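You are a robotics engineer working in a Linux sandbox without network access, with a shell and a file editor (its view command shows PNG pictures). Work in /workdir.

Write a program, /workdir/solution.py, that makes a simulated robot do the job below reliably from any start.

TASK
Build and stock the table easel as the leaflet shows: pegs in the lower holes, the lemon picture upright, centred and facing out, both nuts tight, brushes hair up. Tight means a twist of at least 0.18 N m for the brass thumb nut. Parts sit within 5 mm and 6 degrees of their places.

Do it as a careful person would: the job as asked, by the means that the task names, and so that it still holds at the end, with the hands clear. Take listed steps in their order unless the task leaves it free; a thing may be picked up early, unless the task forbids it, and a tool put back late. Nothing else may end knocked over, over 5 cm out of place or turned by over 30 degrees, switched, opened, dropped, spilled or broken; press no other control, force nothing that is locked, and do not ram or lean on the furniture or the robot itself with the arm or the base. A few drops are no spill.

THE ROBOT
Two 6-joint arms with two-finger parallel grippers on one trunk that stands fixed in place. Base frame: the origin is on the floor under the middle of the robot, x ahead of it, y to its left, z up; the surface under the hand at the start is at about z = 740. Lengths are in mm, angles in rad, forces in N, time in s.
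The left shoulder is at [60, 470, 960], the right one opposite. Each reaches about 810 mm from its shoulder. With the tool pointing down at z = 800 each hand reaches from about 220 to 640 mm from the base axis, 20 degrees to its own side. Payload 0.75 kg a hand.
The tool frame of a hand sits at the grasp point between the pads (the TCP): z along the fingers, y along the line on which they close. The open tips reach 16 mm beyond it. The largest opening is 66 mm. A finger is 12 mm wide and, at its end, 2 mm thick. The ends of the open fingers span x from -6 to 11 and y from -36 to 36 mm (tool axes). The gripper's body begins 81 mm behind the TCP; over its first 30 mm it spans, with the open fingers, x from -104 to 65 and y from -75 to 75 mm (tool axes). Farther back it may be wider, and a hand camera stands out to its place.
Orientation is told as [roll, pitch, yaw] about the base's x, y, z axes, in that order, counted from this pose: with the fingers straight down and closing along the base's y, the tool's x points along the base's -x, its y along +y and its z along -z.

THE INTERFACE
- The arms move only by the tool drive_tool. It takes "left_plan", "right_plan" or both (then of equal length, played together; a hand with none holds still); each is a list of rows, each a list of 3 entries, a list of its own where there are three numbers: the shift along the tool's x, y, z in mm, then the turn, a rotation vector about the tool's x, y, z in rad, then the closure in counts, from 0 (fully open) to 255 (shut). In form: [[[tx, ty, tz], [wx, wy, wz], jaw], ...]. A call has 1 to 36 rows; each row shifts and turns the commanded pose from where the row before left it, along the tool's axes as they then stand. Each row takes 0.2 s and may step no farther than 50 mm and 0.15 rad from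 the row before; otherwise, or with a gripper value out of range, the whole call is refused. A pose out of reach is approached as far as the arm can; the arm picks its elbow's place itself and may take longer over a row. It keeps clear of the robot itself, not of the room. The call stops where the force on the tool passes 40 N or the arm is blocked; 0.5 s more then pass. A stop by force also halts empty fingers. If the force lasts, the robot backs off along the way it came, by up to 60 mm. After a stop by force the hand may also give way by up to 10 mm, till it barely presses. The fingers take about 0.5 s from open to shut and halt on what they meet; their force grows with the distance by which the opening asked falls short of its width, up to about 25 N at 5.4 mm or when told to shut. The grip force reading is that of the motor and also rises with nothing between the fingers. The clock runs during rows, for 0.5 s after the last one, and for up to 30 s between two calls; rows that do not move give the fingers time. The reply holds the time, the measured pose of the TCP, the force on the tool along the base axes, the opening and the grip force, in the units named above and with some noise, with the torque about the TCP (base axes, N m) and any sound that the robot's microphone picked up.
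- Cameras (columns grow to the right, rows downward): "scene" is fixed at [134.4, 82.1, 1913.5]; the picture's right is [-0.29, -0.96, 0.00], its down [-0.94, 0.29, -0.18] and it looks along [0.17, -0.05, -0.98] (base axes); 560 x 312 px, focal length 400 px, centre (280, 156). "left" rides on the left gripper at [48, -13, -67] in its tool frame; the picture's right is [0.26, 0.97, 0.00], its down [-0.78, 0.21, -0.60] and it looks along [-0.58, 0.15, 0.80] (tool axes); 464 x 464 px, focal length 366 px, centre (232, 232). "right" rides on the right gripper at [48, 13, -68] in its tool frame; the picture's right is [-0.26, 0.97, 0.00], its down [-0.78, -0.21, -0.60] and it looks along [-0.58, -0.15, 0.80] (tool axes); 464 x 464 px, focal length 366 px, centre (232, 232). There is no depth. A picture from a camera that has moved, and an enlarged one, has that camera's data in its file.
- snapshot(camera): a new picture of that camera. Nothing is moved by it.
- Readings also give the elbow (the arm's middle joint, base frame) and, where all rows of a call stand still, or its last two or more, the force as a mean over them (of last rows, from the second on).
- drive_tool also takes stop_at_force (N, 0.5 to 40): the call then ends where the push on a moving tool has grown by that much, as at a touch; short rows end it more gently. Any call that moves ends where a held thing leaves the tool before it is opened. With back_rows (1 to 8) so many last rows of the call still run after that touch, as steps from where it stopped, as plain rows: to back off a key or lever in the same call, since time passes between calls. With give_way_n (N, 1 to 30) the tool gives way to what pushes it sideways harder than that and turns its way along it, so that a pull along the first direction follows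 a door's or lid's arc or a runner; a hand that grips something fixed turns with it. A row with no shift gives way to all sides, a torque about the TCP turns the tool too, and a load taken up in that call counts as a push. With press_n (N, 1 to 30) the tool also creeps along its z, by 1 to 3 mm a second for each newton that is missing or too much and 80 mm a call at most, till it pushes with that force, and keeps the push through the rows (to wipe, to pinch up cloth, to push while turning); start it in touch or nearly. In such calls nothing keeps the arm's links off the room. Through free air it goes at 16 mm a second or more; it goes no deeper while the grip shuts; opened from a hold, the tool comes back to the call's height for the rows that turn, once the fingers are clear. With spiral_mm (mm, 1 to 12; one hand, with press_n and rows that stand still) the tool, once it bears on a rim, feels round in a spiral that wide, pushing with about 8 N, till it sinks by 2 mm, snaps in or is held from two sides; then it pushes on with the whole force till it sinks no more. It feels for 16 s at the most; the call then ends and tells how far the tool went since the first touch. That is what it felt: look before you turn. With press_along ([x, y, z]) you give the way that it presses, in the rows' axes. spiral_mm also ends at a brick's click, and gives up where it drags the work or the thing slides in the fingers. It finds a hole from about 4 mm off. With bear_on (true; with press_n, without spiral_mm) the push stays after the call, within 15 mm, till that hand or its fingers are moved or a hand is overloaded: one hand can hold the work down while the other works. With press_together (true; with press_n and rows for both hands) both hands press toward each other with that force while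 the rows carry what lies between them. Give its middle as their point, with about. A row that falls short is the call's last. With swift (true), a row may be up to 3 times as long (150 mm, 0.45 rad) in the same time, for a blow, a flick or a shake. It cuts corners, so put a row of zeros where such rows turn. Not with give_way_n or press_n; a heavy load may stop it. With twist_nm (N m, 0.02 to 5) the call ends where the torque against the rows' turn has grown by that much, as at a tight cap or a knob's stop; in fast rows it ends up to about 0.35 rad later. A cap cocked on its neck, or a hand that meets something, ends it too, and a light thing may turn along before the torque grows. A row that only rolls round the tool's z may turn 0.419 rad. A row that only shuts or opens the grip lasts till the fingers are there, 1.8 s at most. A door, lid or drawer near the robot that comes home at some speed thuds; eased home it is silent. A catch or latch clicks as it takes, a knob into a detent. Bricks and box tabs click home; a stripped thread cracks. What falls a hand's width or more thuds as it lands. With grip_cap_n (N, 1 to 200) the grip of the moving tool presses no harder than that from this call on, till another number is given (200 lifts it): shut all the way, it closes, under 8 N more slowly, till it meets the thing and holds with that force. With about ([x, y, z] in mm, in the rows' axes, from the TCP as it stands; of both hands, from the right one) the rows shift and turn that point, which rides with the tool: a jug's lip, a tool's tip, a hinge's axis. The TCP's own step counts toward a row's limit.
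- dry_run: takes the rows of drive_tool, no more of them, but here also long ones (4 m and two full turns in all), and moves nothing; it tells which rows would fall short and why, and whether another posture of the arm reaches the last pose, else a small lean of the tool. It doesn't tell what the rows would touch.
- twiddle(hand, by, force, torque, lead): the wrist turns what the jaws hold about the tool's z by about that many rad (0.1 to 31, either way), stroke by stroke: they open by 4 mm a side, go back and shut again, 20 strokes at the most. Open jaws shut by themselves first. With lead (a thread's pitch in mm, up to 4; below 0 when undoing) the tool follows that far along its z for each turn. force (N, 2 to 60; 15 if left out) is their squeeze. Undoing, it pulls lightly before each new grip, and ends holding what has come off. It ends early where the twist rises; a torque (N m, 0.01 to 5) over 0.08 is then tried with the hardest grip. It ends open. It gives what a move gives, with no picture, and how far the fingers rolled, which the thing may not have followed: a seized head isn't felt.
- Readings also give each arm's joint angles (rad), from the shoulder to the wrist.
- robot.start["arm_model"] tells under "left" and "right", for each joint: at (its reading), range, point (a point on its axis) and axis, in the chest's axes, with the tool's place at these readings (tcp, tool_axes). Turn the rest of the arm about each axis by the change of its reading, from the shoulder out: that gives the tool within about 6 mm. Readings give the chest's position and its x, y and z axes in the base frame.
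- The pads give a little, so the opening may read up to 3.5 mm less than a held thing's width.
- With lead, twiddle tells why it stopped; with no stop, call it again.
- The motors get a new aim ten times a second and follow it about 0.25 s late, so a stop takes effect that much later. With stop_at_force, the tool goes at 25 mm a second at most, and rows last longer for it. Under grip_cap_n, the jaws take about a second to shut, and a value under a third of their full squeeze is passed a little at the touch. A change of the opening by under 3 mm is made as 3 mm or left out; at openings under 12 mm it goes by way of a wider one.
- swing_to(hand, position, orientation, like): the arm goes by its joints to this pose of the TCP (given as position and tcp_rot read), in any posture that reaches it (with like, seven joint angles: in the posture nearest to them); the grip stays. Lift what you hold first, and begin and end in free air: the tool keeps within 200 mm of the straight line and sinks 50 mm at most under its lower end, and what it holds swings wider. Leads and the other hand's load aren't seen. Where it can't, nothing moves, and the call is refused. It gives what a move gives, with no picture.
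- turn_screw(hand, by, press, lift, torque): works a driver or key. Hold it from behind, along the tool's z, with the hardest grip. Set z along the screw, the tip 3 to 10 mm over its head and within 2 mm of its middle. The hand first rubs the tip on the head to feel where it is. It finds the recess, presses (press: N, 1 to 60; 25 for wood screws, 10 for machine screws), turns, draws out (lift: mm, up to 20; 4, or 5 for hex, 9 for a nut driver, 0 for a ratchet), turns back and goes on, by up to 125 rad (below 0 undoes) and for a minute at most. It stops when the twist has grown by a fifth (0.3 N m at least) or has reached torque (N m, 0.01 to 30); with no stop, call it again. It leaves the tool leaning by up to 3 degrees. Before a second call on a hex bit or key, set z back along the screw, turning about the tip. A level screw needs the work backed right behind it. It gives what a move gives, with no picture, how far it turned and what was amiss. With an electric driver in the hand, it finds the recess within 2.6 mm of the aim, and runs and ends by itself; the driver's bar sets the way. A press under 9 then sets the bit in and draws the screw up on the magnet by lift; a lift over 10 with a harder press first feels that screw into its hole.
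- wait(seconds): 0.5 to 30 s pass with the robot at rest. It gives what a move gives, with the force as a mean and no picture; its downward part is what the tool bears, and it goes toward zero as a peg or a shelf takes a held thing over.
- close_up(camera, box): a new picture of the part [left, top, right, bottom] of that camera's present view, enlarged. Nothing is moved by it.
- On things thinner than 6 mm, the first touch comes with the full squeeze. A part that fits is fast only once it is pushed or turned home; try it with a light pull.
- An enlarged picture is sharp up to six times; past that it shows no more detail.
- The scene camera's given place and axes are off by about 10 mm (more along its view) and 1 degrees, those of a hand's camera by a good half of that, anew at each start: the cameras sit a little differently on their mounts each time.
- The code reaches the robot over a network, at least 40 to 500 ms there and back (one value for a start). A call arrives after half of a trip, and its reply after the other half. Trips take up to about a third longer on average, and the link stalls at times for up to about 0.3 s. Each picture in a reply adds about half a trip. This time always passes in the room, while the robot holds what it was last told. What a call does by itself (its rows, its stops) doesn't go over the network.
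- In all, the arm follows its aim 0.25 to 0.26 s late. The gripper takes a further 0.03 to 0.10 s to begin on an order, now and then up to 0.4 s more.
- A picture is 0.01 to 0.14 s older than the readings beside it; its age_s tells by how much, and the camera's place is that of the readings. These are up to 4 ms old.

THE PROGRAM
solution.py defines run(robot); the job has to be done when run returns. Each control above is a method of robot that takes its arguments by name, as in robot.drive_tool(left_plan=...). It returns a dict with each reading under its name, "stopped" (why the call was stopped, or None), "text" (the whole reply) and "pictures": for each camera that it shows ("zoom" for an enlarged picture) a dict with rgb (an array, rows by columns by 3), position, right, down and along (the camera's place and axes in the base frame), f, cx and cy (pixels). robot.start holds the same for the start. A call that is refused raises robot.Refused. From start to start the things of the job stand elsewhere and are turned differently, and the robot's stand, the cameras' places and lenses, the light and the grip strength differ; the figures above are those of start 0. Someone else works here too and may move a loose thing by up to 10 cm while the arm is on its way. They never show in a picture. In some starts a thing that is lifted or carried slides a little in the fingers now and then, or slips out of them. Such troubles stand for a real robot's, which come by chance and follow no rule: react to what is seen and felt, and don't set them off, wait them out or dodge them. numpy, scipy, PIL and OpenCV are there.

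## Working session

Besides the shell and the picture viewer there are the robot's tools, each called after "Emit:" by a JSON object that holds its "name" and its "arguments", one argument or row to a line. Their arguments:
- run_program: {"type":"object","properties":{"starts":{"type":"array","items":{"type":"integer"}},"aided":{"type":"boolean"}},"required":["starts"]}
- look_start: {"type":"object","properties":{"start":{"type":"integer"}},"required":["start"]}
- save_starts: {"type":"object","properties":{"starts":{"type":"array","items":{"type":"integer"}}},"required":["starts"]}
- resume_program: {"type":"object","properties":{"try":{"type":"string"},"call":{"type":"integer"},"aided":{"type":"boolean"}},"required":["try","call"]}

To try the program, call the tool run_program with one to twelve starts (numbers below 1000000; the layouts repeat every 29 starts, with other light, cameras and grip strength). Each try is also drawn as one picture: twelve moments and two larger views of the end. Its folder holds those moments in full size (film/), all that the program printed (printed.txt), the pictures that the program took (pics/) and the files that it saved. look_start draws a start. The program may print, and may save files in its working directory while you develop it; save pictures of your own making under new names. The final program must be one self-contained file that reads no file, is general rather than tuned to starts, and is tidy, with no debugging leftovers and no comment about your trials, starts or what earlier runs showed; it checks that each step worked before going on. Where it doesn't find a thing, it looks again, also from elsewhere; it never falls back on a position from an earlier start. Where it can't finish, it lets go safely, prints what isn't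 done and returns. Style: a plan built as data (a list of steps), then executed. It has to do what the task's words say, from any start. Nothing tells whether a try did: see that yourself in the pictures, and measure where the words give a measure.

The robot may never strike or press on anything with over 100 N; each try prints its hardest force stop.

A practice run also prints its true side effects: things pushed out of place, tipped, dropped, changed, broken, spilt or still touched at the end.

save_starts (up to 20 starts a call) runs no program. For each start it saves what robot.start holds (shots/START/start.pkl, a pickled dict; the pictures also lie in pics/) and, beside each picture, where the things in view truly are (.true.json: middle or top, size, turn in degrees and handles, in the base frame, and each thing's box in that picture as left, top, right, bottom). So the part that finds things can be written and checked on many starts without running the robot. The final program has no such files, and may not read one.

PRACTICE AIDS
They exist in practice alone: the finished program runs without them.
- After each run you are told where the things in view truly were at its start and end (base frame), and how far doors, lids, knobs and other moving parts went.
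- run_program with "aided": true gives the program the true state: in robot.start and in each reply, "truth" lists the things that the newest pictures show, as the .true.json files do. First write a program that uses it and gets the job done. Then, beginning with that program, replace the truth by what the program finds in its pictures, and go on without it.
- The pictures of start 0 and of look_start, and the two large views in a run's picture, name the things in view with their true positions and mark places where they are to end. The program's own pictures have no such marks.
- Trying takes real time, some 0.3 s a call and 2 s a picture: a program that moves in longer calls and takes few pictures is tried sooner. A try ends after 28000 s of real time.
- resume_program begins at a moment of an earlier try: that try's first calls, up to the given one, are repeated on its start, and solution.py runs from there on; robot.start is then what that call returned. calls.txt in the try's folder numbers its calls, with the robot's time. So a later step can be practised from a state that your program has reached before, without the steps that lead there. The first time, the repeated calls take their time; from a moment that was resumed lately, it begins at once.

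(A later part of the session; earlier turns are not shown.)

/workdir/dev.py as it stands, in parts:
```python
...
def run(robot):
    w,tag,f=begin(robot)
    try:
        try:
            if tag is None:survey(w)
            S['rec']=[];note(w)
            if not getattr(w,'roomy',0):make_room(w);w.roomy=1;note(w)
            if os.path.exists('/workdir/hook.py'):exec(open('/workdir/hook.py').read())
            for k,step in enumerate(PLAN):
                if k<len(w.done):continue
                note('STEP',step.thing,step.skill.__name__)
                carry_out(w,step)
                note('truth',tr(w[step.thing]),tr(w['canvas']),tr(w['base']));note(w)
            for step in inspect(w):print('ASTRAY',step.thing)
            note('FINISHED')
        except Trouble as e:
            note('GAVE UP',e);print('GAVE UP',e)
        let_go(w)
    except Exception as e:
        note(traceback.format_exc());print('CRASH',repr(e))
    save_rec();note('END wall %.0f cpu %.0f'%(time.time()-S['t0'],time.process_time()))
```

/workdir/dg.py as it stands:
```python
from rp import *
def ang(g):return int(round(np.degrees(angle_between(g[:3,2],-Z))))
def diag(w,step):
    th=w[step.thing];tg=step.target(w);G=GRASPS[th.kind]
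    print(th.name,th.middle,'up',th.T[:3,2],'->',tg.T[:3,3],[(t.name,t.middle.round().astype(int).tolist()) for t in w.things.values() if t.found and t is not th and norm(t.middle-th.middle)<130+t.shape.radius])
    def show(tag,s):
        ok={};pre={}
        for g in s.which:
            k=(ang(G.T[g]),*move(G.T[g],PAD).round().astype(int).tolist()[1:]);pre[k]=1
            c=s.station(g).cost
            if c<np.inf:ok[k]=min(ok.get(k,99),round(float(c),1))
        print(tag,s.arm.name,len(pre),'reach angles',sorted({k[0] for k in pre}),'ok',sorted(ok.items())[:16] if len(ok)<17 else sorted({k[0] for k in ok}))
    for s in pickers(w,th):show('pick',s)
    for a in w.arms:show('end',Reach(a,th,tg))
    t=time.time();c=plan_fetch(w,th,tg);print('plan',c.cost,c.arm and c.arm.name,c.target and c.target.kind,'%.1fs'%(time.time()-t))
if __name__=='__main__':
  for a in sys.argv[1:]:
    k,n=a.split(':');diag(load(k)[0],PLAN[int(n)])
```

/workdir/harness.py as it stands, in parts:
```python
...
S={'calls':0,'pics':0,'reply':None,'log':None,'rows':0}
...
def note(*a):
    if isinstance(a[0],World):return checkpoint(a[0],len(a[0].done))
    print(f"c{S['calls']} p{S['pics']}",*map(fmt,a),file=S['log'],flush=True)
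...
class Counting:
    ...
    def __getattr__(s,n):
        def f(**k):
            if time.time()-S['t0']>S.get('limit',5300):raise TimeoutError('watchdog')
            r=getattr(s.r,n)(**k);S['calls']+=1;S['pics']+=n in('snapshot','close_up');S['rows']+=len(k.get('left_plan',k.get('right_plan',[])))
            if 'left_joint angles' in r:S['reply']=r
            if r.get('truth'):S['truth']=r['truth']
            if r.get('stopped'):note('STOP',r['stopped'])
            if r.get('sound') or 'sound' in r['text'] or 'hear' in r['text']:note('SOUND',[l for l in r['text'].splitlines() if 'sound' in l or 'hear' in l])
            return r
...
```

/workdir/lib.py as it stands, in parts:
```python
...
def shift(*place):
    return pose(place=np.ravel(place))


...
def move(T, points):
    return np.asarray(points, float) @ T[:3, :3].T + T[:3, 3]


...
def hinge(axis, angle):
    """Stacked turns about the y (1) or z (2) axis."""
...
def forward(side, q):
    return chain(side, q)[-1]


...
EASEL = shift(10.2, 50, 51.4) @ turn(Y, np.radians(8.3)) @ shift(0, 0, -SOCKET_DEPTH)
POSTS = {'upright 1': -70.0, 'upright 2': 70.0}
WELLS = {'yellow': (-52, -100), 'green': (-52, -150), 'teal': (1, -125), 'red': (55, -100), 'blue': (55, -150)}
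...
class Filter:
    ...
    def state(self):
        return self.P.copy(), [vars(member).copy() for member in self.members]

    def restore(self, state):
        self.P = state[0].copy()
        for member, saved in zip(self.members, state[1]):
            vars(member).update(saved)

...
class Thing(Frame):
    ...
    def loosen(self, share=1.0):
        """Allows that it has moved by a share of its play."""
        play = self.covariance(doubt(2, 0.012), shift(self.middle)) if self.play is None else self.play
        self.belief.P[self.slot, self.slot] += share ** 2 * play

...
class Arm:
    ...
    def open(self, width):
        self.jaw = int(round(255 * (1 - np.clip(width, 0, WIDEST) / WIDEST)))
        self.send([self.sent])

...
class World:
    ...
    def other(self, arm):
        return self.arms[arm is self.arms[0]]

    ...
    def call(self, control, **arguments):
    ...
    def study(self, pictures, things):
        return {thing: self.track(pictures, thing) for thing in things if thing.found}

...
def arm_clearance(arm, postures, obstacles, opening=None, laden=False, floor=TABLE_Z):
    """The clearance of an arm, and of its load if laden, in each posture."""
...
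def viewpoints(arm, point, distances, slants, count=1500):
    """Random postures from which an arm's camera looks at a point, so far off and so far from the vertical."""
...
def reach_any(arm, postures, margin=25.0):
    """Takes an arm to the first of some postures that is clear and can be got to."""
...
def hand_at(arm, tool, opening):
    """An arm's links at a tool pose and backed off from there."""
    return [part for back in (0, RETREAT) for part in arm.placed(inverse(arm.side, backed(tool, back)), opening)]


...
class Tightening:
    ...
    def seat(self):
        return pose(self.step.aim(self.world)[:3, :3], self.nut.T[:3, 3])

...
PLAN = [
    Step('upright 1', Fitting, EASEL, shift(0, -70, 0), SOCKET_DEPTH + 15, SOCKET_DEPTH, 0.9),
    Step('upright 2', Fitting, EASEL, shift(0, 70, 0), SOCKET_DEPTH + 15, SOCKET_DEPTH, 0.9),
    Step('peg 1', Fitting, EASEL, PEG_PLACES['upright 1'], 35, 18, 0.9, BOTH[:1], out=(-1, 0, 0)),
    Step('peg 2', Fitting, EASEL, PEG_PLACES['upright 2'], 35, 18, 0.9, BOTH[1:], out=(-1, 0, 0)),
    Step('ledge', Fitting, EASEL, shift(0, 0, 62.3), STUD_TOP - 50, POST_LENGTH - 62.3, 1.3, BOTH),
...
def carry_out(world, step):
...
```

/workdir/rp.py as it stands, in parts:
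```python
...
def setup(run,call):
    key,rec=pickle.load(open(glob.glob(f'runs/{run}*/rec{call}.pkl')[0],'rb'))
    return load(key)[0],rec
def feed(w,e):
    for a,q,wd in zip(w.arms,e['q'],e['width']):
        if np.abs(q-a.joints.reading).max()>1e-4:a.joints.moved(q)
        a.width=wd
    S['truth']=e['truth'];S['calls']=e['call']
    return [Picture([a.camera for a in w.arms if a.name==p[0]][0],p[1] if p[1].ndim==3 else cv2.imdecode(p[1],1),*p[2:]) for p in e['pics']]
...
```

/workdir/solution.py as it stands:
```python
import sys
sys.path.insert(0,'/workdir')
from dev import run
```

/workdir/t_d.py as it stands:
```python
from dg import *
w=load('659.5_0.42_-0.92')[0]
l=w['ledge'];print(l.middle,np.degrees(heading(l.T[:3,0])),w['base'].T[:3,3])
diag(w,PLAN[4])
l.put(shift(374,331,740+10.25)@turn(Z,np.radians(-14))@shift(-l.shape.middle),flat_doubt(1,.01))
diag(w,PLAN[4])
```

View /workdir/v/a.png

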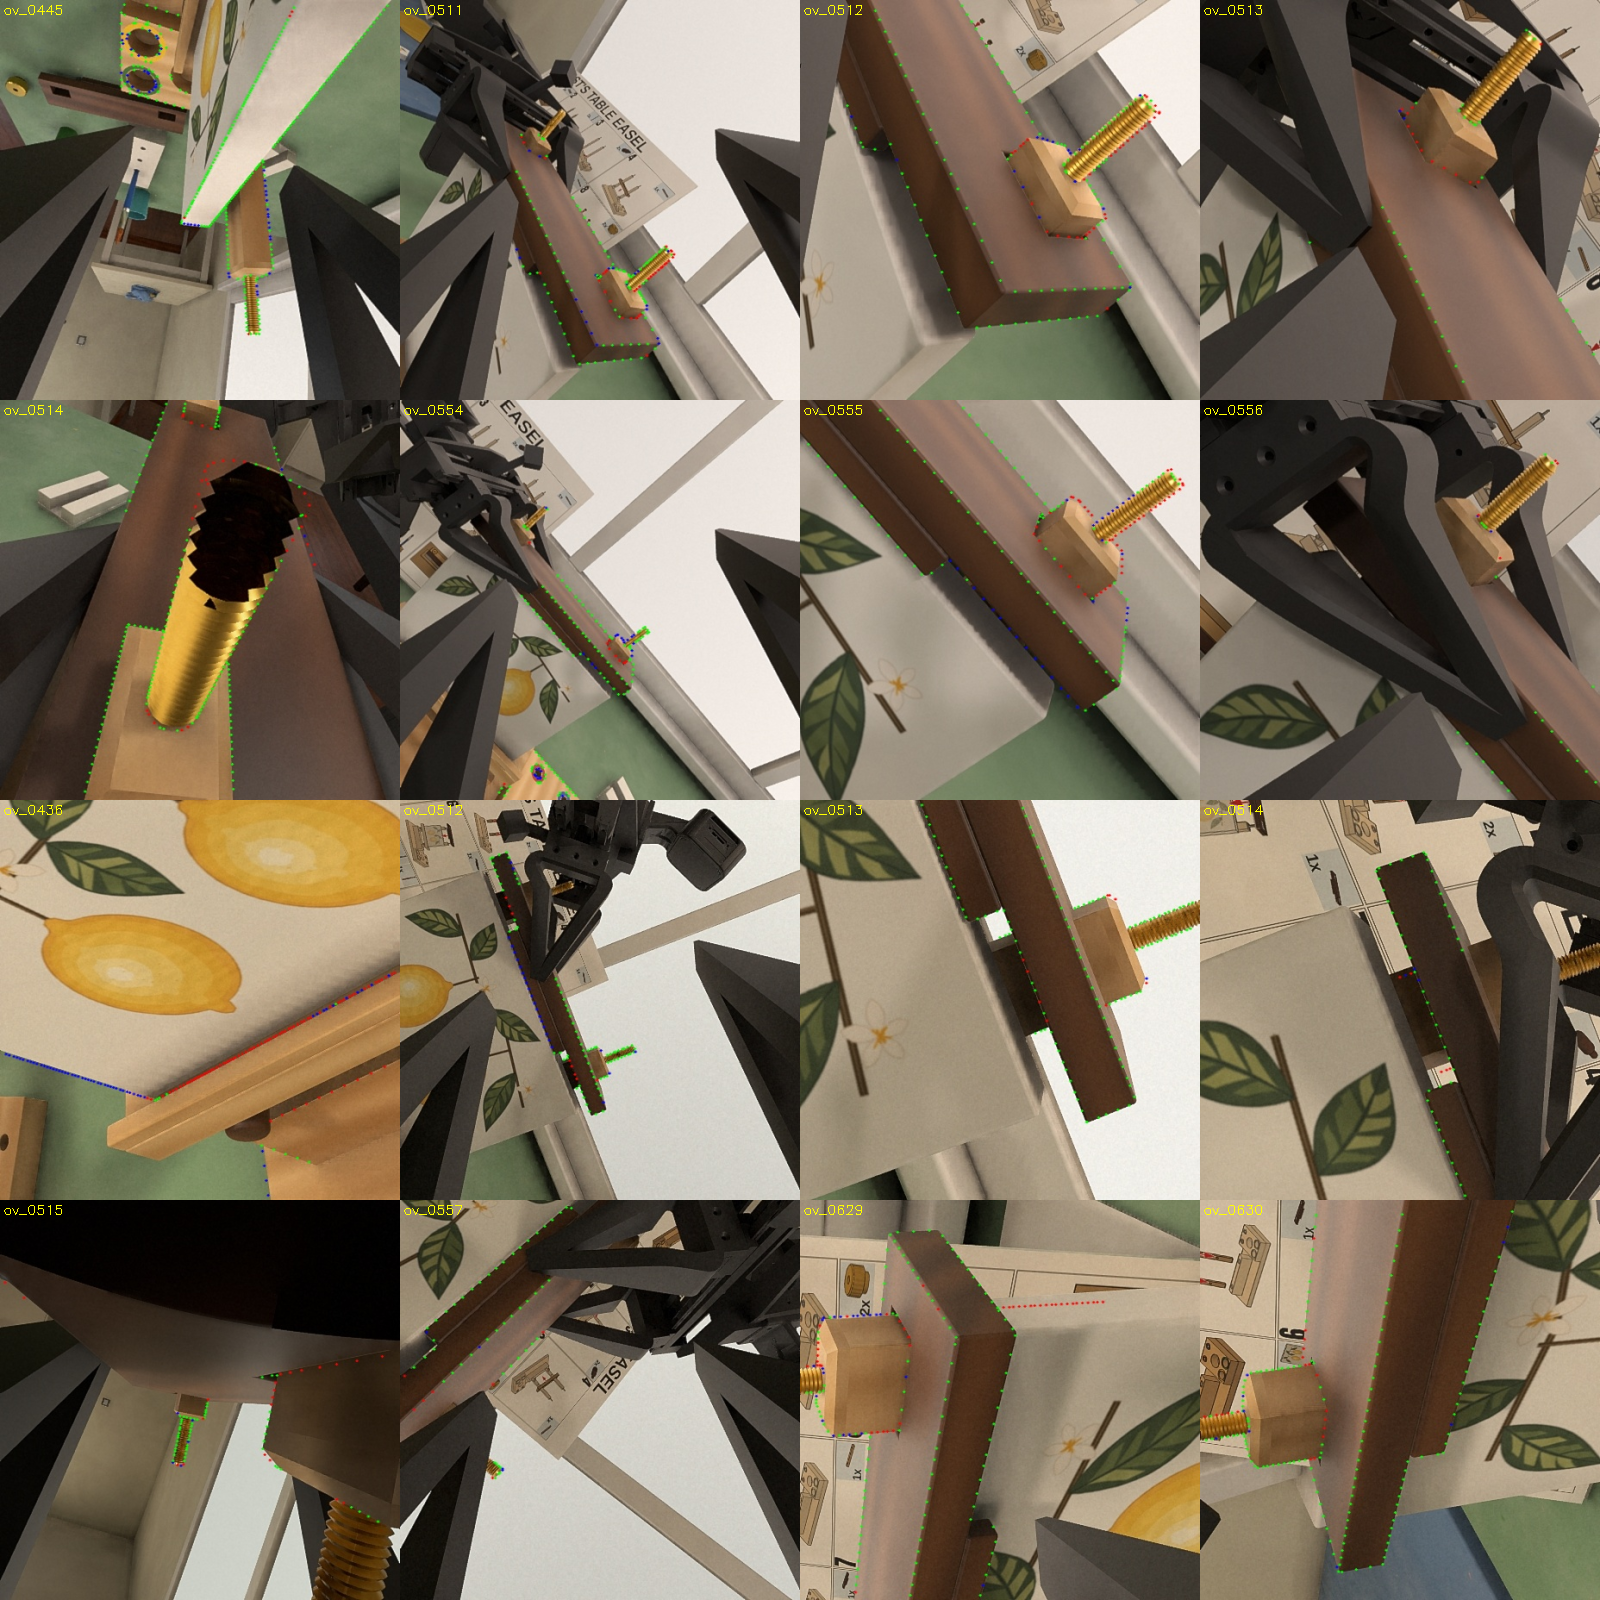

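```bash
cd /workdir; grep CHECKP runs/037_start46/log.txt | sed -n '14,24p' | cut -c1-80; grep CHECKP runs/037_start48/log.txt | sed -n '14,26p' | cut -c1-80; sed -n '569,573p' runs/037_start46/calls.txt | cut -c1-150; cat ed.py build.py
cat > exp1.py <<'E'
from harness import *
def peek(w,obs,tag):
    ths=[w['base'],w['upright 1'],w['upright 2'],w['ledge'],w['peg 1'],w['peg 2']]
    w.call('snapshot',camera=obs.name)
    tr={}
    for x in S.get('truth') or []:tr.setdefault(x['name'].split()[-1],[]).append([int(v) for v in x['centre']])
    note('PEEK',tag,*[f'{k}{sorted(tr[k],key=lambda p:p[1])}'.replace(' ','') for k in ('peg','upright','ledge','canvas','nut','base') if k in tr])
def run(robot):
    w,tag,f=begin(robot)
    try:
        class T(Tightening):
            def begin(s):
                super().begin();obs=s.obs=w.other(s.arm)
                pt=(w['peg 1'].middle+w['peg 2'].middle)/2+30*Z
                qs=viewpoints(obs,pt,(300,400),(1.0,1.45),8000)
                qs=qs[(forward(obs.side,qs)@obs.camera.local)[:,0,2]>.45]
                tools=s.seat@hinge(2,-np.linspace(0,s.stroke,6))@s.grip
                qs=qs[arm_clearance(obs,qs,[p for t in tools for p in hand_at(s.arm,t,66)])>25]
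                note('obs',reach_any(obs,qs));peek(w,obs,'start')
            def turn(s,pieces):
                r=super().turn(pieces);peek(w,s.obs,'');return r
        for k in range(len(w.done),12):
            step=PLAN[k];note('STEP',step.thing)
            if step.skill is Tightening:T(w,step).run();w.done.append(step.thing)
            else:carry_out(w,step)
            note(w)
    except Exception as e:
        note(traceback.format_exc());print('CRASH',repr(e))
    note('END wall %.0f'%(time.time()-S['t0']))
E
printf "import sys\nsys.path.insert(0,'/workdir')\nfrom exp1 import run\n" > solution.py
```

```text
c371 p171 CHECKPOINT 5 t=730.6 730.6_-0.92_0.91 rows 2006 wall 1524 cpu 138 mb 2
c382 p174 CHECKPOINT 5 t=748.2 748.2_0.72_0.90 rows 2050 wall 1552 cpu 139 mb 28
c425 p201 CHECKPOINT 6 t=809.7 809.7_-0.07_0.72 rows 2209 wall 1688 cpu 151 mb 2
c439 p204 CHECKPOINT 6 t=839.1 839.1_0.71_-0.91 rows 2306 wall 1724 cpu 152 mb 2
c476 p227 CHECKPOINT 7 t=893.3 893.3_0.21_0.84 rows 2466 wall 1815 cpu 158 mb 28
c488 p230 CHECKPOINT 7 t=917.0 917.0_0.10_-0.92 rows 2543 wall 1839 cpu 159 mb 2
c528 p253 CHECKPOINT 8 t=989.6 989.6_0.21_0.77 rows 2786 wall 1973 cpu 165 mb 28
c543 p256 CHECKPOINT 8 t=1024.5 1024.5_1.06_-0.92 rows 2910 wall 2015 cpu 166 mb
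c571 p269 CHECKPOINT 9 t=1080.7 1080.7_0.49_0.50 rows 3100 wall 2121 cpu 170 mb 
c758 p298 CHECKPOINT 10 t=1621.9 1621.9_0.84_-0.91 rows 5135 wall 3037 cpu 177 m
c769 p301 CHECKPOINT 10 t=1639.4 1639.4_0.84_-0.91 rows 5184 wall 3060 cpu 177 m
c393 p176 CHECKPOINT 5 t=777.0 777.0_-0.87_0.95 rows 2236 wall 1509 cpu 148 mb 2
c407 p179 CHECKPOINT 5 t=804.0 804.0_0.79_0.93 rows 2323 wall 1552 cpu 149 mb 28
c438 p198 CHECKPOINT 6 t=845.7 845.7_-0.04_1.18 rows 2431 wall 1631 cpu 158 mb 2
c460 p203 CHECKPOINT 6 t=886.4 886.4_-0.87_0.87 rows 2565 wall 1686 cpu 159 mb 2
c473 p206 CHECKPOINT 6 t=911.0 911.0_0.75_-0.92 rows 2643 wall 1712 cpu 160 mb 2
c577 p270 CHECKPOINT 6 t=1056.4 1056.4_0.90_-0.91 rows 3111 wall 2002 cpu 177 mb
c589 p273 CHECKPOINT 6 t=1077.2 1077.2_0.72_-0.91 rows 3175 wall 2025 cpu 177 mb
c632 p300 CHECKPOINT 7 t=1152.8 1152.8_0.37_1.13 rows 3428 wall 2157 cpu 187 mb 
c647 p303 CHECKPOINT 7 t=1186.3 1186.3_-0.19_-0.92 rows 3546 wall 2190 cpu 188 m
c688 p330 CHECKPOINT 8 t=1239.8 1239.8_0.25_1.00 rows 3708 wall 2293 cpu 196 mb 
c711 p335 CHECKPOINT 8 t=1293.2 1293.2_-0.86_0.72 rows 3900 wall 2359 cpu 198 mb
c724 p338 CHECKPOINT 8 t=1317.7 1317.7_0.78_-0.91 rows 3978 wall 2386 cpu 199 mb
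c754 p351 CHECKPOINT 9 t=1373.7 1373.7_0.46_0.66 rows 4170 wall 2478 cpu 203 mb 
569 1078.3 s close_up
570 1078.5 s snapshot
571 1080.7 s wait
572 1085.6 s drive_tool
573 1086.5 s drive_tool
def sub(f,a,b,n=1):
    f='/workdir/src/'+f if '/' not in f else f
    s=open(f).read();assert s.count(a)>=1,(f,a);open(f,'w').write(s.replace(a,b) if n==0 else s.replace(a,b,n))
def span(f,a,b,new):
    f='/workdir/src/'+f if '/' not in f else f
    s=open(f).read();i=s.index(a);j=s.index(b,i+1) if b else len(s);open(f,'w').write(s[:i]+new+s[j:])
import glob,sys,re
def text(dev=True):
    s=''.join(open(f).read() for f in sorted(glob.glob('/workdir/src/[a-y]_*.py')))
    if dev:return s+'\n\ndef note(*a):\n    pass\n'
    return ''.join(l for l in s.splitlines(True) if not re.match(r'\s*note\(',l) and not l.rstrip().endswith('# note'))
if __name__=='__main__':
    open('/workdir/lib.py','w').write(text())
    if sys.argv[1:]==['dev']:open('/workdir/solution.py','w').write("import sys\nsys.path.insert(0,'/workdir')\nfrom dev import run\n")
    if sys.argv[1:]==['final']:open('/workdir/solution.py','w').write(text(False))
```

Emit:
{"name": "resume_program", "arguments": {
  "try": "037_start46",
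  "call": 571,
  "aided": true
}}

```text
start 46: the program ran to its end; ended at 2194 s after 435 calls; force stops 0; side effects: none; picture: runs/038_start46/film.png
truly, at the start (base frame, mm): easel upright middle [391.0, 315.0, 747.0], turned -88.0 degrees; ledge peg middle [407.0, -149.0, 763.0], turned 118.0 degrees; easel upright middle [496.0, 388.0, 747.0], turned -94.0 degrees; ledge peg middle [341.0, -89.0, 763.0], turned -139.0 degrees; canvas ledge middle [544.0, 585.0, 750.0], turned 122.0 degrees; small lemon canvas middle [649.0, -216.0, 811.0], turned -55.0 degrees; canvas clamp middle [340.0, 123.0, 750.0], turned -68.0 degrees; easel head rail middle [505.0, 438.0, 747.0], turned 2.0 degrees; teal water cup middle [377.0, -273.0, 768.0], turned 81.0 degrees; little yellow pot middle [302.0, -360.0, 760.0], turned 54.0 degrees; little green pot middle [383.0, -15.0, 760.0], turned 129.0 degrees; short red brush middle [491.0, -343.0, 819.0], turned -80.0 degrees; short blue brush middle [484.0, -304.0, 819.0], turned -80.0 degrees; brass thumb nut middle [319.0, -174.0, 748.0], turned 140.0 degrees; peg holder middle [481.0, -284.0, 752.0], turned -80.0 degrees; canvas holder middle [649.0, -216.0, 752.0], turned -55.0 degrees
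truly, at the end (base frame, mm): easel upright middle [542.0, 81.0, 889.0], turned -90.0 degrees; ledge peg middle [516.0, 80.0, 816.0], turned 97.0 degrees; easel upright middle [541.0, 220.0, 889.0], turned -91.0 degrees; ledge peg middle [515.0, 221.0, 816.0], turned 85.0 degrees; canvas ledge middle [521.0, 150.0, 832.0], turned -90.0 degrees; small lemon canvas middle [527.0, 149.0, 901.0], turned -90.0 degrees; canvas clamp middle [546.0, 150.0, 966.0], turned -89.0 degrees; easel head rail middle [560.0, 151.0, 999.0], turned -90.0 degrees; teal water cup middle [377.0, -273.0, 768.0], turned 81.0 degrees; little yellow pot middle [302.0, -360.0, 760.0], turned 54.0 degrees; little green pot middle [383.0, -15.0, 760.0], turned 129.0 degrees; short red brush middle [491.0, -343.0, 819.0], turned -80.0 degrees; short blue brush middle [484.0, -304.0, 819.0], turned -80.0 degrees; brass thumb nut middle [561.0, 221.0, 1013.0], turned 99.0 degrees; brass thumb nut middle [563.0, 81.0, 1013.0], turned -108.0 degrees; easel base middle [514.0, 100.0, 767.0], turned -90.0 degrees
```

```bash
cd /workdir; grep -E "PEEK|stroke |STEP|END|obs" runs/038_start46/log.txt | cut -d' ' -f1,3- | sed 's/-0\.00/0/g' | paste -sd' ' | sed 's/c[0-9]* stroke/\n&/g' | sed 's/c[0-9]* PEEK//' | cut -c1-230
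```

```text
c571 STEP nut 1 c579 obs True  start peg[[516,80,816],[516,221,815]] upright[[542,80,889],[541,220,889]] ledge[[522,150,832]] canvas[[528,150,901]] nut[[565,80,1019]] base[[514,100,767]] 
c583 stroke 5.27 5.91 1.40 (-1.41 -0.04 1.08) (0.56 2.42 -0.46) -0.04   peg[[516,80,816],[516,221,816]] upright[[542,81,889],[542,220,889]] ledge[[522,150,832]] canvas[[528,150,901]] nut[[565,81,1019]] base[[514,100,767]] 
c589 stroke 4.92 5.01 1.40 (-0.61 -0.28 0.94) (0.39 2.67 -2.27) 0.03   peg[[516,80,816],[516,221,816]] upright[[542,81,889],[542,221,889]] ledge[[522,151,832]] canvas[[528,151,901]] nut[[565,82,1018]] base[[514,100,767]] 
c595 stroke 4.68 4.72 1.40 (-0.05 0.98 1.35) (1.50 1.91 -2.71) 0.08   peg[[516,80,816],[516,221,816]] upright[[542,81,889],[542,220,889]] ledge[[522,150,832]] canvas[[528,151,901]] nut[[565,82,1018]] base[[514,100,767]] 
c602 stroke 4.36 4.43 1.40 (-0.14 -0.41 0.05) (1.19 2.72 -1.56) -0.12   peg[[516,81,816],[516,221,816]] upright[[542,82,889],[542,221,889]] ledge[[522,151,832]] canvas[[528,151,901]] nut[[565,83,1018]] base[[514,100,767]] 
c609 stroke 4.28 4.17 1.40 (-0.44 1.00 -0.92) (1.00 3.17 -2.92) 0.06   peg[[516,81,816],[516,221,816]] upright[[542,82,889],[542,222,889]] ledge[[522,151,832]] canvas[[528,152,901]] nut[[565,85,1018]] base[[514,100,767]] 
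c616 stroke 3.85 3.90 1.40 (-1.17 -0.21 -1.46) (2.72 3.54 -2.50) 0.04   peg[[516,81,816],[516,221,816]] upright[[542,82,889],[542,222,889]] ledge[[522,151,832]] canvas[[528,151,901]] nut[[565,84,1018]] base[[514,100,767]] 
c622 stroke 3.72 3.66 1.40 (0.12 -0.20 -0.20) (2.48 4.54 -2.29) 0   peg[[516,80,816],[516,221,816]] upright[[542,82,889],[542,222,889]] ledge[[522,150,832]] canvas[[528,151,901]] nut[[565,83,1017]] base[[514,100,767]] 
c628 stroke 3.55 3.47 1.40 (-1.17 -1.37 0.15) (1.24 3.50 -2.46) 0.05   peg[[516,80,816],[516,221,816]] upright[[542,82,889],[542,221,889]] ledge[[522,150,832]] canvas[[528,150,901]] nut[[565,83,1017]] base[[514,100,767]] 
c634 stroke 3.19 3.21 1.40 (0.93 -1.12 1.07) (0.55 3.58 -3.28) 0.04   peg[[516,80,816],[516,221,816]] upright[[542,81,889],[542,221,889]] ledge[[522,150,832]] canvas[[528,150,901]] nut[[565,83,1017]] base[[514,100,767]] 
c640 stroke 3.14 2.96 1.40 (0.26 0.21 -1.18) (0.94 2.26 -2.52) -0.02   peg[[516,80,816],[516,221,816]] upright[[542,82,889],[542,221,889]] ledge[[522,150,832]] canvas[[528,150,901]] nut[[565,84,1017]] base[[514,100,767]] 
c647 stroke 3.13 2.79 1.40 (0.57 0.37 0.62) (1.90 4.30 -3.86) 0.05   peg[[516,81,816],[516,221,816]] upright[[542,82,889],[542,222,889]] ledge[[522,151,832]] canvas[[528,151,901]] nut[[565,84,1017]] base[[514,100,767]] 
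c653 stroke 2.72 2.63 1.40 (-1.49 0.33 -1.29) (0.83 2.25 -2.77) 0.03   peg[[516,80,816],[516,221,816]] upright[[542,82,889],[542,221,889]] ledge[[522,150,832]] canvas[[528,150,901]] nut[[565,84,1016]] base[[514,100,767]] 
c660 stroke 2.23 2.37 1.40 (-0.10 0.70 0.59) (0.92 2.48 -2.21) 0.06   peg[[516,81,816],[516,221,816]] upright[[542,82,889],[542,222,889]] ledge[[522,151,832]] canvas[[528,151,901]] nut[[565,85,1016]] base[[514,100,767]] 
c666 stroke 2.18 2.18 1.40 (-0.18 0.45 -0.49) (1.64 2.97 -3.21) 0.02   peg[[516,80,816],[516,221,816]] upright[[542,82,889],[542,221,889]] ledge[[522,150,832]] canvas[[528,150,901]] nut[[564,84,1016]] base[[514,100,767]] 
c674 stroke 1.99 1.95 1.40 (-0.38 -0.57 -0.77) (0.60 2.36 -2.08) 0.05   peg[[516,80,816],[516,221,816]] upright[[542,82,889],[542,221,889]] ledge[[522,150,832]] canvas[[528,150,901]] nut[[564,84,1016]] base[[514,100,767]] 
c682 stroke 1.53 1.66 1.40 (0.73 1.03 -0.63) (1.13 1.69 -1.55) -0.01   peg[[516,81,816],[516,221,816]] upright[[542,82,889],[542,222,889]] ledge[[522,151,832]] canvas[[529,151,901]] nut[[565,85,1015]] base[[514,100,767]] 
c690 stroke 0.80 1.27 1.40 (0.24 0.07 0.87) (1.52 2.44 -2.69) 0.01   peg[[516,81,816],[516,221,816]] upright[[542,83,889],[542,222,889]] ledge[[522,151,832]] canvas[[529,151,901]] nut[[564,85,1015]] base[[514,100,767]] 
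c699 stroke 1.27 1.15 1.40 (-0.49 0.26 -0.42) (2.87 3.76 -4.07) 0.04   peg[[516,81,816],[516,221,816]] upright[[542,82,889],[542,222,889]] ledge[[522,151,832]] canvas[[529,151,901]] nut[[564,84,1015]] base[[514,100,767]] 
c707 stroke 0.95 0.95 1.40 (1.05 -0.12 0.43) (0.98 4.33 -2.27) 0.01   peg[[516,81,816],[516,221,816]] upright[[542,82,889],[542,222,889]] ledge[[522,151,832]] canvas[[529,151,901]] nut[[564,84,1015]] base[[514,100,767]] 
c716 stroke 0.79 0.70 1.40 (-0.41 0.50 -0.13) (1.35 3.45 -1.82) 0   peg[[516,81,816],[516,221,816]] upright[[542,82,889],[542,222,889]] ledge[[522,151,832]] canvas[[529,151,901]] nut[[564,84,1015]] base[[514,100,767]] 
c724 stroke 0.47 0.47 1.40 (0.48 0.26 2.12) (0.25 2.59 -1.42) 0.03   peg[[516,81,816],[516,221,816]] upright[[542,82,889],[542,222,889]] ledge[[522,151,832]] canvas[[529,151,901]] nut[[564,85,1014]] base[[514,100,767]] 
c732 stroke 0.28 0.24 1.40 (0.37 0.17 0.21) (0.51 2.97 -3.73) 0.06   peg[[516,81,816],[516,221,816]] upright[[542,82,889],[542,222,889]] ledge[[522,151,832]] canvas[[529,151,901]] nut[[564,85,1014]] base[[514,100,767]] 
c741 stroke 0.28 0.02 1.40 (0.35 0.02 0.16) (0.40 2.33 -3.54) 0.03   peg[[516,80,816],[516,221,816]] upright[[542,82,889],[542,221,889]] ledge[[522,151,832]] canvas[[529,151,901]] nut[[564,84,1014]] base[[514,100,767]] 
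c749 stroke -0.25 -0.24 0.93 (-0.98 0.82 -1.50) (0.35 3.46 -2.17) -0.02   peg[[516,81,816],[516,221,816]] upright[[542,83,889],[542,222,889]] ledge[[522,151,832]] canvas[[529,151,901]] nut[[564,85,1014]] base[[514,100,767]] 
c757 stroke -0.25 -0.40 0.93 (1.35 -0.70 1.19) (-0.11 3.08 -2.80) -0.06   peg[[516,80,816],[516,221,816]] upright[[542,82,889],[542,222,889]] ledge[[522,150,832]] canvas[[529,150,901]] nut[[564,84,1014]] base[[514,100,767]] 
c766 stroke -0.37 -0.42 1.40 (-0.29 0.04 1.05) (2.44 4.79 -4.10) 0.04   peg[[516,80,816],[516,221,816]] upright[[542,81,889],[542,221,889]] ledge[[522,150,832]] canvas[[529,149,901]] nut[[564,81,1013]] base[[514,100,767]] 
c775 stroke -0.78 -0.67 0.93 (-0.05 -0.06 0.82) (-1.33 4.02 -3.06) 0.02   peg[[516,80,816],[516,221,816]] upright[[542,81,889],[542,221,889]] ledge[[522,150,832]] canvas[[529,149,901]] nut[[564,81,1013]] base[[514,100,767]] c782 S
c831 stroke 6.26 6.28 2.00 (0.25 0.17 -1.43) (0.13 -0.27 -0.49) -0.01   peg[[516,80,816],[516,221,816]] upright[[542,80,889],[542,220,889]] ledge[[522,150,832]] canvas[[529,149,901]] nut[[564,80,1013],[565,219,1019]] base[[514,100
c837 stroke 5.94 5.92 2.00 (0.49 0.82 -1.24) (-1.80 0.09 0.75) -0.02   peg[[516,80,816],[516,221,816]] upright[[542,80,889],[542,220,889]] ledge[[522,150,832]] canvas[[529,150,901]] nut[[564,80,1013],[565,220,1018]] base[[514,100,
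c843 stroke 5.81 5.56 2.00 (-0.05 1.18 0.77) (-1.42 0.62 0.49) -0.05   peg[[516,80,816],[516,221,816]] upright[[542,80,889],[542,221,889]] ledge[[522,150,832]] canvas[[529,150,901]] nut[[564,81,1013],[565,221,1018]] base[[514,100,
c851 stroke 5.49 5.21 2.00 (0.42 -0.12 0.75) (0.04 1.12 -0.85) 0.06   peg[[516,80,816],[516,221,816]] upright[[542,80,889],[542,221,889]] ledge[[522,150,832]] canvas[[529,150,901]] nut[[564,81,1013],[565,222,1018]] base[[514,100,7
c857 stroke 4.95 4.95 2.00 (-0.77 0.11 -1.18) (-0.27 0.50 -0.62) 0.07   peg[[516,80,816],[516,221,816]] upright[[542,80,889],[542,221,889]] ledge[[522,150,832]] canvas[[528,150,901]] nut[[564,81,1013],[564,222,1017]] base[[514,100
c863 stroke 4.61 4.61 2.00 (-1.10 -1.11 -1.19) (0.21 0.56 -1.75) 0.09   peg[[516,80,816],[516,221,816]] upright[[542,80,889],[542,221,889]] ledge[[522,150,832]] canvas[[528,150,901]] nut[[564,81,1013],[565,222,1017]] base[[514,100
c869 stroke 4.25 4.25 2.00 (-0.92 -0.75 -0.07) (1.18 1.16 -2.16) 0.09   peg[[516,80,816],[516,221,816]] upright[[542,80,889],[542,221,889]] ledge[[522,150,832]] canvas[[529,150,901]] nut[[564,81,1013],[564,221,1017]] base[[514,100
c875 stroke 3.85 3.88 2.00 (0.01 -1.09 -0.05) (-0.09 1.73 -1.99) 0.08   peg[[516,80,816],[516,221,816]] upright[[542,80,889],[542,221,889]] ledge[[522,150,832]] canvas[[529,150,901]] nut[[564,80,1013],[565,221,1016]] base[[514,100
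c881 stroke 3.59 3.51 2.00 (-0.91 0.80 0.66) (-0.15 0.97 -1.15) 0.06   peg[[516,80,816],[516,221,816]] upright[[542,80,889],[542,221,889]] ledge[[522,150,832]] canvas[[529,149,901]] nut[[564,80,1013],[564,221,1016]] base[[514,100,
c888 stroke 3.25 3.15 2.00 (-0.97 -1.00 -0.75) (1.22 1.73 -2.37) 0.07   peg[[516,80,816],[516,222,816]] upright[[542,81,889],[542,222,889]] ledge[[522,150,832]] canvas[[529,150,901]] nut[[564,81,1013],[565,223,1016]] base[[514,100
c894 stroke 2.91 2.85 2.00 (0.11 0.61 -0.95) (0.00 1.23 -2.02) 0.05   peg[[516,80,816],[516,221,816]] upright[[542,81,889],[542,221,889]] ledge[[522,150,832]] canvas[[529,150,901]] nut[[564,81,1013],[564,222,1016]] base[[514,100,7
c900 stroke 2.63 2.51 2.00 (0.31 -1.54 -0.54) (1.32 2.39 -2.81) 0.05   peg[[516,80,816],[516,221,816]] upright[[542,81,889],[542,221,889]] ledge[[522,150,832]] canvas[[529,149,901]] nut[[564,81,1013],[564,222,1015]] base[[514,100,
c906 stroke 2.22 2.18 2.00 (-0.86 -0.47 1.17) (1.13 1.44 -2.25) 0.04   peg[[516,80,816],[516,222,816]] upright[[542,81,889],[542,221,889]] ledge[[522,150,832]] canvas[[529,150,901]] nut[[564,81,1013],[564,222,1015]] base[[514,100,
c916 stroke 1.93 1.85 2.00 (0.07 0.45 -1.87) (0.08 2.50 -2.47) 0.02   peg[[516,80,816],[516,221,816]] upright[[542,81,889],[542,221,889]] ledge[[522,150,832]] canvas[[529,149,901]] nut[[564,81,1013],[564,221,1015]] base[[514,100,7
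c926 stroke 1.45 1.49 2.00 (0.96 -0.38 -0.67) (-0.71 1.00 -1.50) 0.06   peg[[516,80,816],[516,221,816]] upright[[542,81,889],[542,221,889]] ledge[[522,150,832]] canvas[[529,150,901]] nut[[564,81,1013],[564,221,1014]] base[[514,100
c936 stroke 1.24 1.17 2.00 (0.12 -0.52 -0.56) (-0.04 -0.01 -1.41) 0.02   peg[[516,80,816],[516,221,816]] upright[[542,81,889],[542,221,889]] ledge[[522,150,832]] canvas[[529,149,901]] nut[[564,81,1013],[564,221,1014]] base[[514,10
c946 stroke 0.92 0.84 2.00 (-0.17 1.57 0.59) (-0.76 0.22 -1.08) 0.05   peg[[516,80,816],[516,221,816]] upright[[542,81,889],[542,221,889]] ledge[[522,150,832]] canvas[[529,149,901]] nut[[564,81,1013],[564,221,1014]] base[[514,100,
c956 stroke 0.72 0.50 2.00 (0.18 -0.29 0.31) (0.45 1.63 -1.85) 0.04   peg[[516,80,816],[516,221,816]] upright[[542,81,889],[542,221,889]] ledge[[522,150,832]] canvas[[529,150,901]] nut[[564,81,1013],[564,221,1013]] base[[514,100,7
c965 stroke 0.30 0.19 1.60 (-0.72 0.79 1.46) (0.85 3.62 -2.12) 0.10   peg[[516,80,815],[515,221,815]] upright[[541,81,889],[541,221,889]] ledge[[521,150,832]] canvas[[527,150,901]] nut[[562,81,1013],[561,221,1013]] base[[514,100,7
c974 stroke 0.06 0.01 1.20 (-0.08 1.05 0.02) (0.70 4.27 -2.05) 0.13   peg[[516,80,816],[515,221,815]] upright[[542,81,889],[541,220,889]] ledge[[521,150,832]] canvas[[527,149,901]] nut[[563,81,1013],[561,220,1013]] base[[514,100,7
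c983 stroke 0.12 -0.16 1.60 (0.18 1.73 -1.21) (0.67 4.10 -3.55) 0.07   peg[[516,80,816],[515,221,816]] upright[[542,81,889],[541,220,889]] ledge[[521,150,832]] canvas[[527,149,901]] nut[[563,81,1013],[561,220,1013]] base[[514,100,
c991 stroke 0.12 -0.45 0.80 (0.13 -0.82 -0.49) (1.39 4.08 -0.54) 0.19   peg[[516,80,816],[515,221,816]] upright[[542,81,889],[541,221,889]] ledge[[521,150,832]] canvas[[527,149,901]] nut[[564,81,1013],[561,221,1013]] base[[514,100
c999 stroke 0.12 -0.32 1.20 (-0.06 0.61 0.71) (1.43 4.90 -1.69) 0.08   peg[[516,80,816],[515,221,816]] upright[[542,81,889],[541,220,889]] ledge[[521,150,832]] canvas[[527,149,901]] nut[[563,81,1013],[561,221,1013]] base[[514,100,
```

```bash
cd /workdir; grep -E "END|CHECKP" runs/038_start46/log.txt | cut -c1-120; ls -la --time-style=full-iso runs/038_start46 | head -8; ls -la --time-style=full-iso exp1.py t_d.py v/b.png; ls -la --time-style=full-iso ck | sort -k6,7 | tail -6; uptime; nproc
```

```text
c782 p57 CHECKPOINT 10 t=1614.5 1614.5_0.84_1.41 rows 1977 wall 858 cpu 8 mb 166
c795 p60 CHECKPOINT 10 t=1638.2 1638.2_0.85_-0.92 rows 2051 wall 887 cpu 9 mb 166
c821 p73 CHECKPOINT 11 t=1686.0 1686.0_0.58_0.37 rows 2206 wall 984 cpu 13 mb 166
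c1006 p122 CHECKPOINT 12 t=2193.9 2193.9_0.76_1.37 rows 4142 wall 2048 cpu 20 mb 179
c1006 p122 END wall 2048
total 6128
drwxr-xr-x  5 agent agent    4096 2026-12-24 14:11:54.409568718 +0000 .
drwxr-xr-x 80 agent agent    4096 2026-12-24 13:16:10.261446492 +0000 ..
-rw-r--r--  1 agent agent   22524 1970-01-01 00:00:00.000000000 +0000 calls.txt
drwxr-xr-x  2 agent agent    4096 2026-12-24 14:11:54.161568709 +0000 film
-rw-r--r--  1 agent agent 1314475 1970-01-01 00:00:00.000000000 +0000 film.png
-rw-r--r--  1 agent agent   22123 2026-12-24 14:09:58.480614623 +0000 log.txt
drwxr-xr-x  2 agent agent    4096 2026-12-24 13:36:00.225489984 +0000 ov
-rw-r--r-- 1 agent agent    1491 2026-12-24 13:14:35.720694525 +0000 exp1.py
-rw-r--r-- 1 agent agent     254 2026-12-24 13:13:13.957440048 +0000 t_d.py
-rw-r--r-- 1 agent agent 1711443 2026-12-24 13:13:42.889814624 +0000 v/b.png
drwxr-xr-x 14 agent agent    4096 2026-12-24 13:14:35.717443036 +0000 ..
-rw-r--r--  1 agent agent 2743310 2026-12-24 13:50:08.517520988 +0000 1614.5_0.84_1.41.pkl
-rw-r--r--  1 agent agent 2743637 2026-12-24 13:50:36.865522024 +0000 1638.2_0.85_-0.92.pkl
-rw-r--r--  1 agent agent 2743643 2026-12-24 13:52:13.849525569 +0000 1686.0_0.58_0.37.pkl
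drwxr-xr-x  2 agent agent   36864 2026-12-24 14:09:58.473564480 +0000 .
-rw-r--r--  1 agent agent 2743651 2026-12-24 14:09:58.480614623 +0000 2193.9_0.76_1.37.pkl
 14:13:51 up 15:57,  0 users,  load average: 1.37, 0.56, 0.20
2
```

```bash
cd /workdir; export OMP_NUM_THREADS=1; cat > t_e.py <<'E'
from rp import *
import re
lib.note=lambda *a:None
def go(s):
    run=f'037_start{s}';log=open(f'runs/{run}/log.txt').read()
    calls=[int(c) for c,k in re.findall(r'c(\d+) p\d+ CHECKPOINT (\d+)',log) if int(k) in (8,9,10,11)]
    for c in calls:
        w,rec=setup(run,c);out=[]
        for e in rec:
            pics=feed(w,e)
            if 'rail' not in e['things'] or len(e['things'])>5:continue
            w['rail'].loosen(1);w.study(pics,[w['rail']])
            st=w.belief.state();cl=w['clamp'];cl.put(w['rail'].T@shift(0,0,-39)@(np.eye(4) if w['rail'].T[:3,0]@cl.T[:3,0]>0 else turn(Z,np.pi)),[1,1,2.5,.02,.03,.01],w['rail'])
            seen=w.study(pics,[cl])[cl]
            z=move(inv(w['rail'].T),cl.middle)[2]
            out.append(f"{e['call']}:{z:.1f}" if any(seen) else f"{e['call']}:?");w.belief.restore(st)
        print(s,c,*out)
for s in sys.argv[1:]:go(s)
E
python3 t_e.py 46 48 > v/e1.txt & python3 t_e.py 21 20 > v/e2.txt; wait; cat v/e1.txt v/e2.txt
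```

```text
46 528
46 543 546:? 550:-28.0 555:-27.8 563:-28.2 565:-28.2 570:-28.2
46 571 575:? 577:? 582:? 588:? 594:? 600:? 606:? 612:? 618:? 623:? 628:-23.0 633:? 639:? 646:? 652:? 658:? 665:? 673:? 681:? 688:? 695:? 702:? 709:? 716:? 722:-26.6 731:? 739:? 745:? 755:?
46 758
46 769 772:-27.7 776:-27.5 782:-27.5 790:-28.4 792:-28.6 797:-28.2
46 798 803:-27.5 805:-27.9 810:-28.9 815:-29.0 820:-28.7 825:-28.8 830:? 835:-29.0 840:? 845:? 850:-28.4 855:? 860:? 865:? 870:? 875:? 884:? 893:? 902:? 911:? 920:-30.0 929:? 938:? 947:?
48 688
48 711
48 724 728:? 732:-27.8 738:-27.7 746:-27.7 748:-27.7 753:-27.8
48 754 759:? 761:-28.1 767:-28.2 775:-28.2 780:-28.0 785:-27.8 792:-28.0 798:-27.9 805:-27.9 810:-27.9 815:-28.0 820:-27.9 827:-27.9 833:-27.9 838:-27.9 843:-27.7 848:-27.9 853:-27.9 858:-27.9 864:-27.9 870:-28.0 875:-28.0 882:-27.8 889:-27.4 897:-27.9 904:-27.7 911:-27.9 918:-27.9 926:-27.6 933:-28.3 939:-27.9 947:-27.8 954:-28.0 960:-28.1
48 963
48 983
48 998 1001:? 1005:-27.8 1011:-29.1 1019:-28.1 1021:-28.1 1026:-27.9
48 1027 1031:? 1033:-28.3 1039:-28.1 1046:? 1052:-28.2 1057:-28.3 1062:-28.3 1067:-28.4 1072:-28.2 1077:-28.2 1082:-28.2 1090:? 1100:-28.5 1109:-28.6 1118:-28.6 1130:-27.9 1141:-28.9 1151:-29.0 1158:-29.0 1167:-29.2 1177:-29.1
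21 549
21 561 565:-28.1 569:-27.8 575:-28.1 581:-28.1 583:-27.5 588:-27.7
21 589 594:-28.5 596:-28.0 603:-29.2 609:-28.0 617:-27.8 625:-27.8 632:-29.6 638:-29.0 646:-27.8 652:-29.3 657:-29.4 662:-29.7 668:-29.1 673:-29.8 678:-30.2 684:-29.5 689:-29.3 694:-30.1 699:-29.8 704:-29.4 710:-29.9 716:-29.4 724:-29.3 729:-29.6 737:-29.5 744:-29.6 751:-29.7 759:-29.3 768:-28.4 775:-28.8 786:-29.1 788:-28.8 793:-28.1 803:-28.3 810:-28.5 815:-27.6 822:-27.9 829:-27.7 836:-27.9 843:-27.5 850:-28.2 855:?
21 858
21 878 881:-27.0 885:-27.9 889:-28.3 893:-28.5 896:-27.9 901:-27.5
21 902 907:-29.0 909:-28.1 914:-28.2 921:-28.0 926:-28.0 933:-28.5 938:-28.1 943:-28.0 950:-28.2 955:-28.0 962:-28.1 967:-28.2 973:-28.3 980:-28.6 985:-28.5 990:-28.8 995:-28.9 1000:-29.4 1005:-29.6 1014:-30.3 1022:-30.8 1030:-31.5 1038:-31.8 1046:-31.2 1057:-31.2 1064:-31.1 1072:-31.2 1081:-31.6
20 561
20 573 576:? 580:-27.8 586:-27.8 594:-29.4 600:-27.7 605:-27.4 607:-27.4 612:-27.9
20 613 618:-28.9 620:-28.7 625:-28.3 630:-28.0 635:-28.3 640:-28.2 645:-27.9 650:-27.9 655:-27.6 660:-28.1 665:-27.7 670:-27.6 676:-27.6 681:-27.5 686:-27.9 691:-27.9 696:-28.3 701:-28.1 709:-28.2 717:-28.5 725:-28.0 733:-27.4 741:-28.0 749:-28.4 756:-28.1 763:-28.3
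20 766
20 787
20 801 804:? 808:-27.9 811:-27.9 818:-28.1 820:-27.6 825:-27.7
20 826 831:-28.3 833:-28.4 838:-28.7 843:-28.4 848:-28.5 853:-28.4 858:-28.4 863:-28.4 868:-28.6 873:-28.6 878:-28.8 883:-29.2 888:-28.8 893:-28.7 898:-28.7 903:-29.1 912:-29.7 921:-29.8 930:-29.5 940:-29.6 949:-29.5 957:-29.6 967:-29.6 976:-29.5 985:-29.4
```

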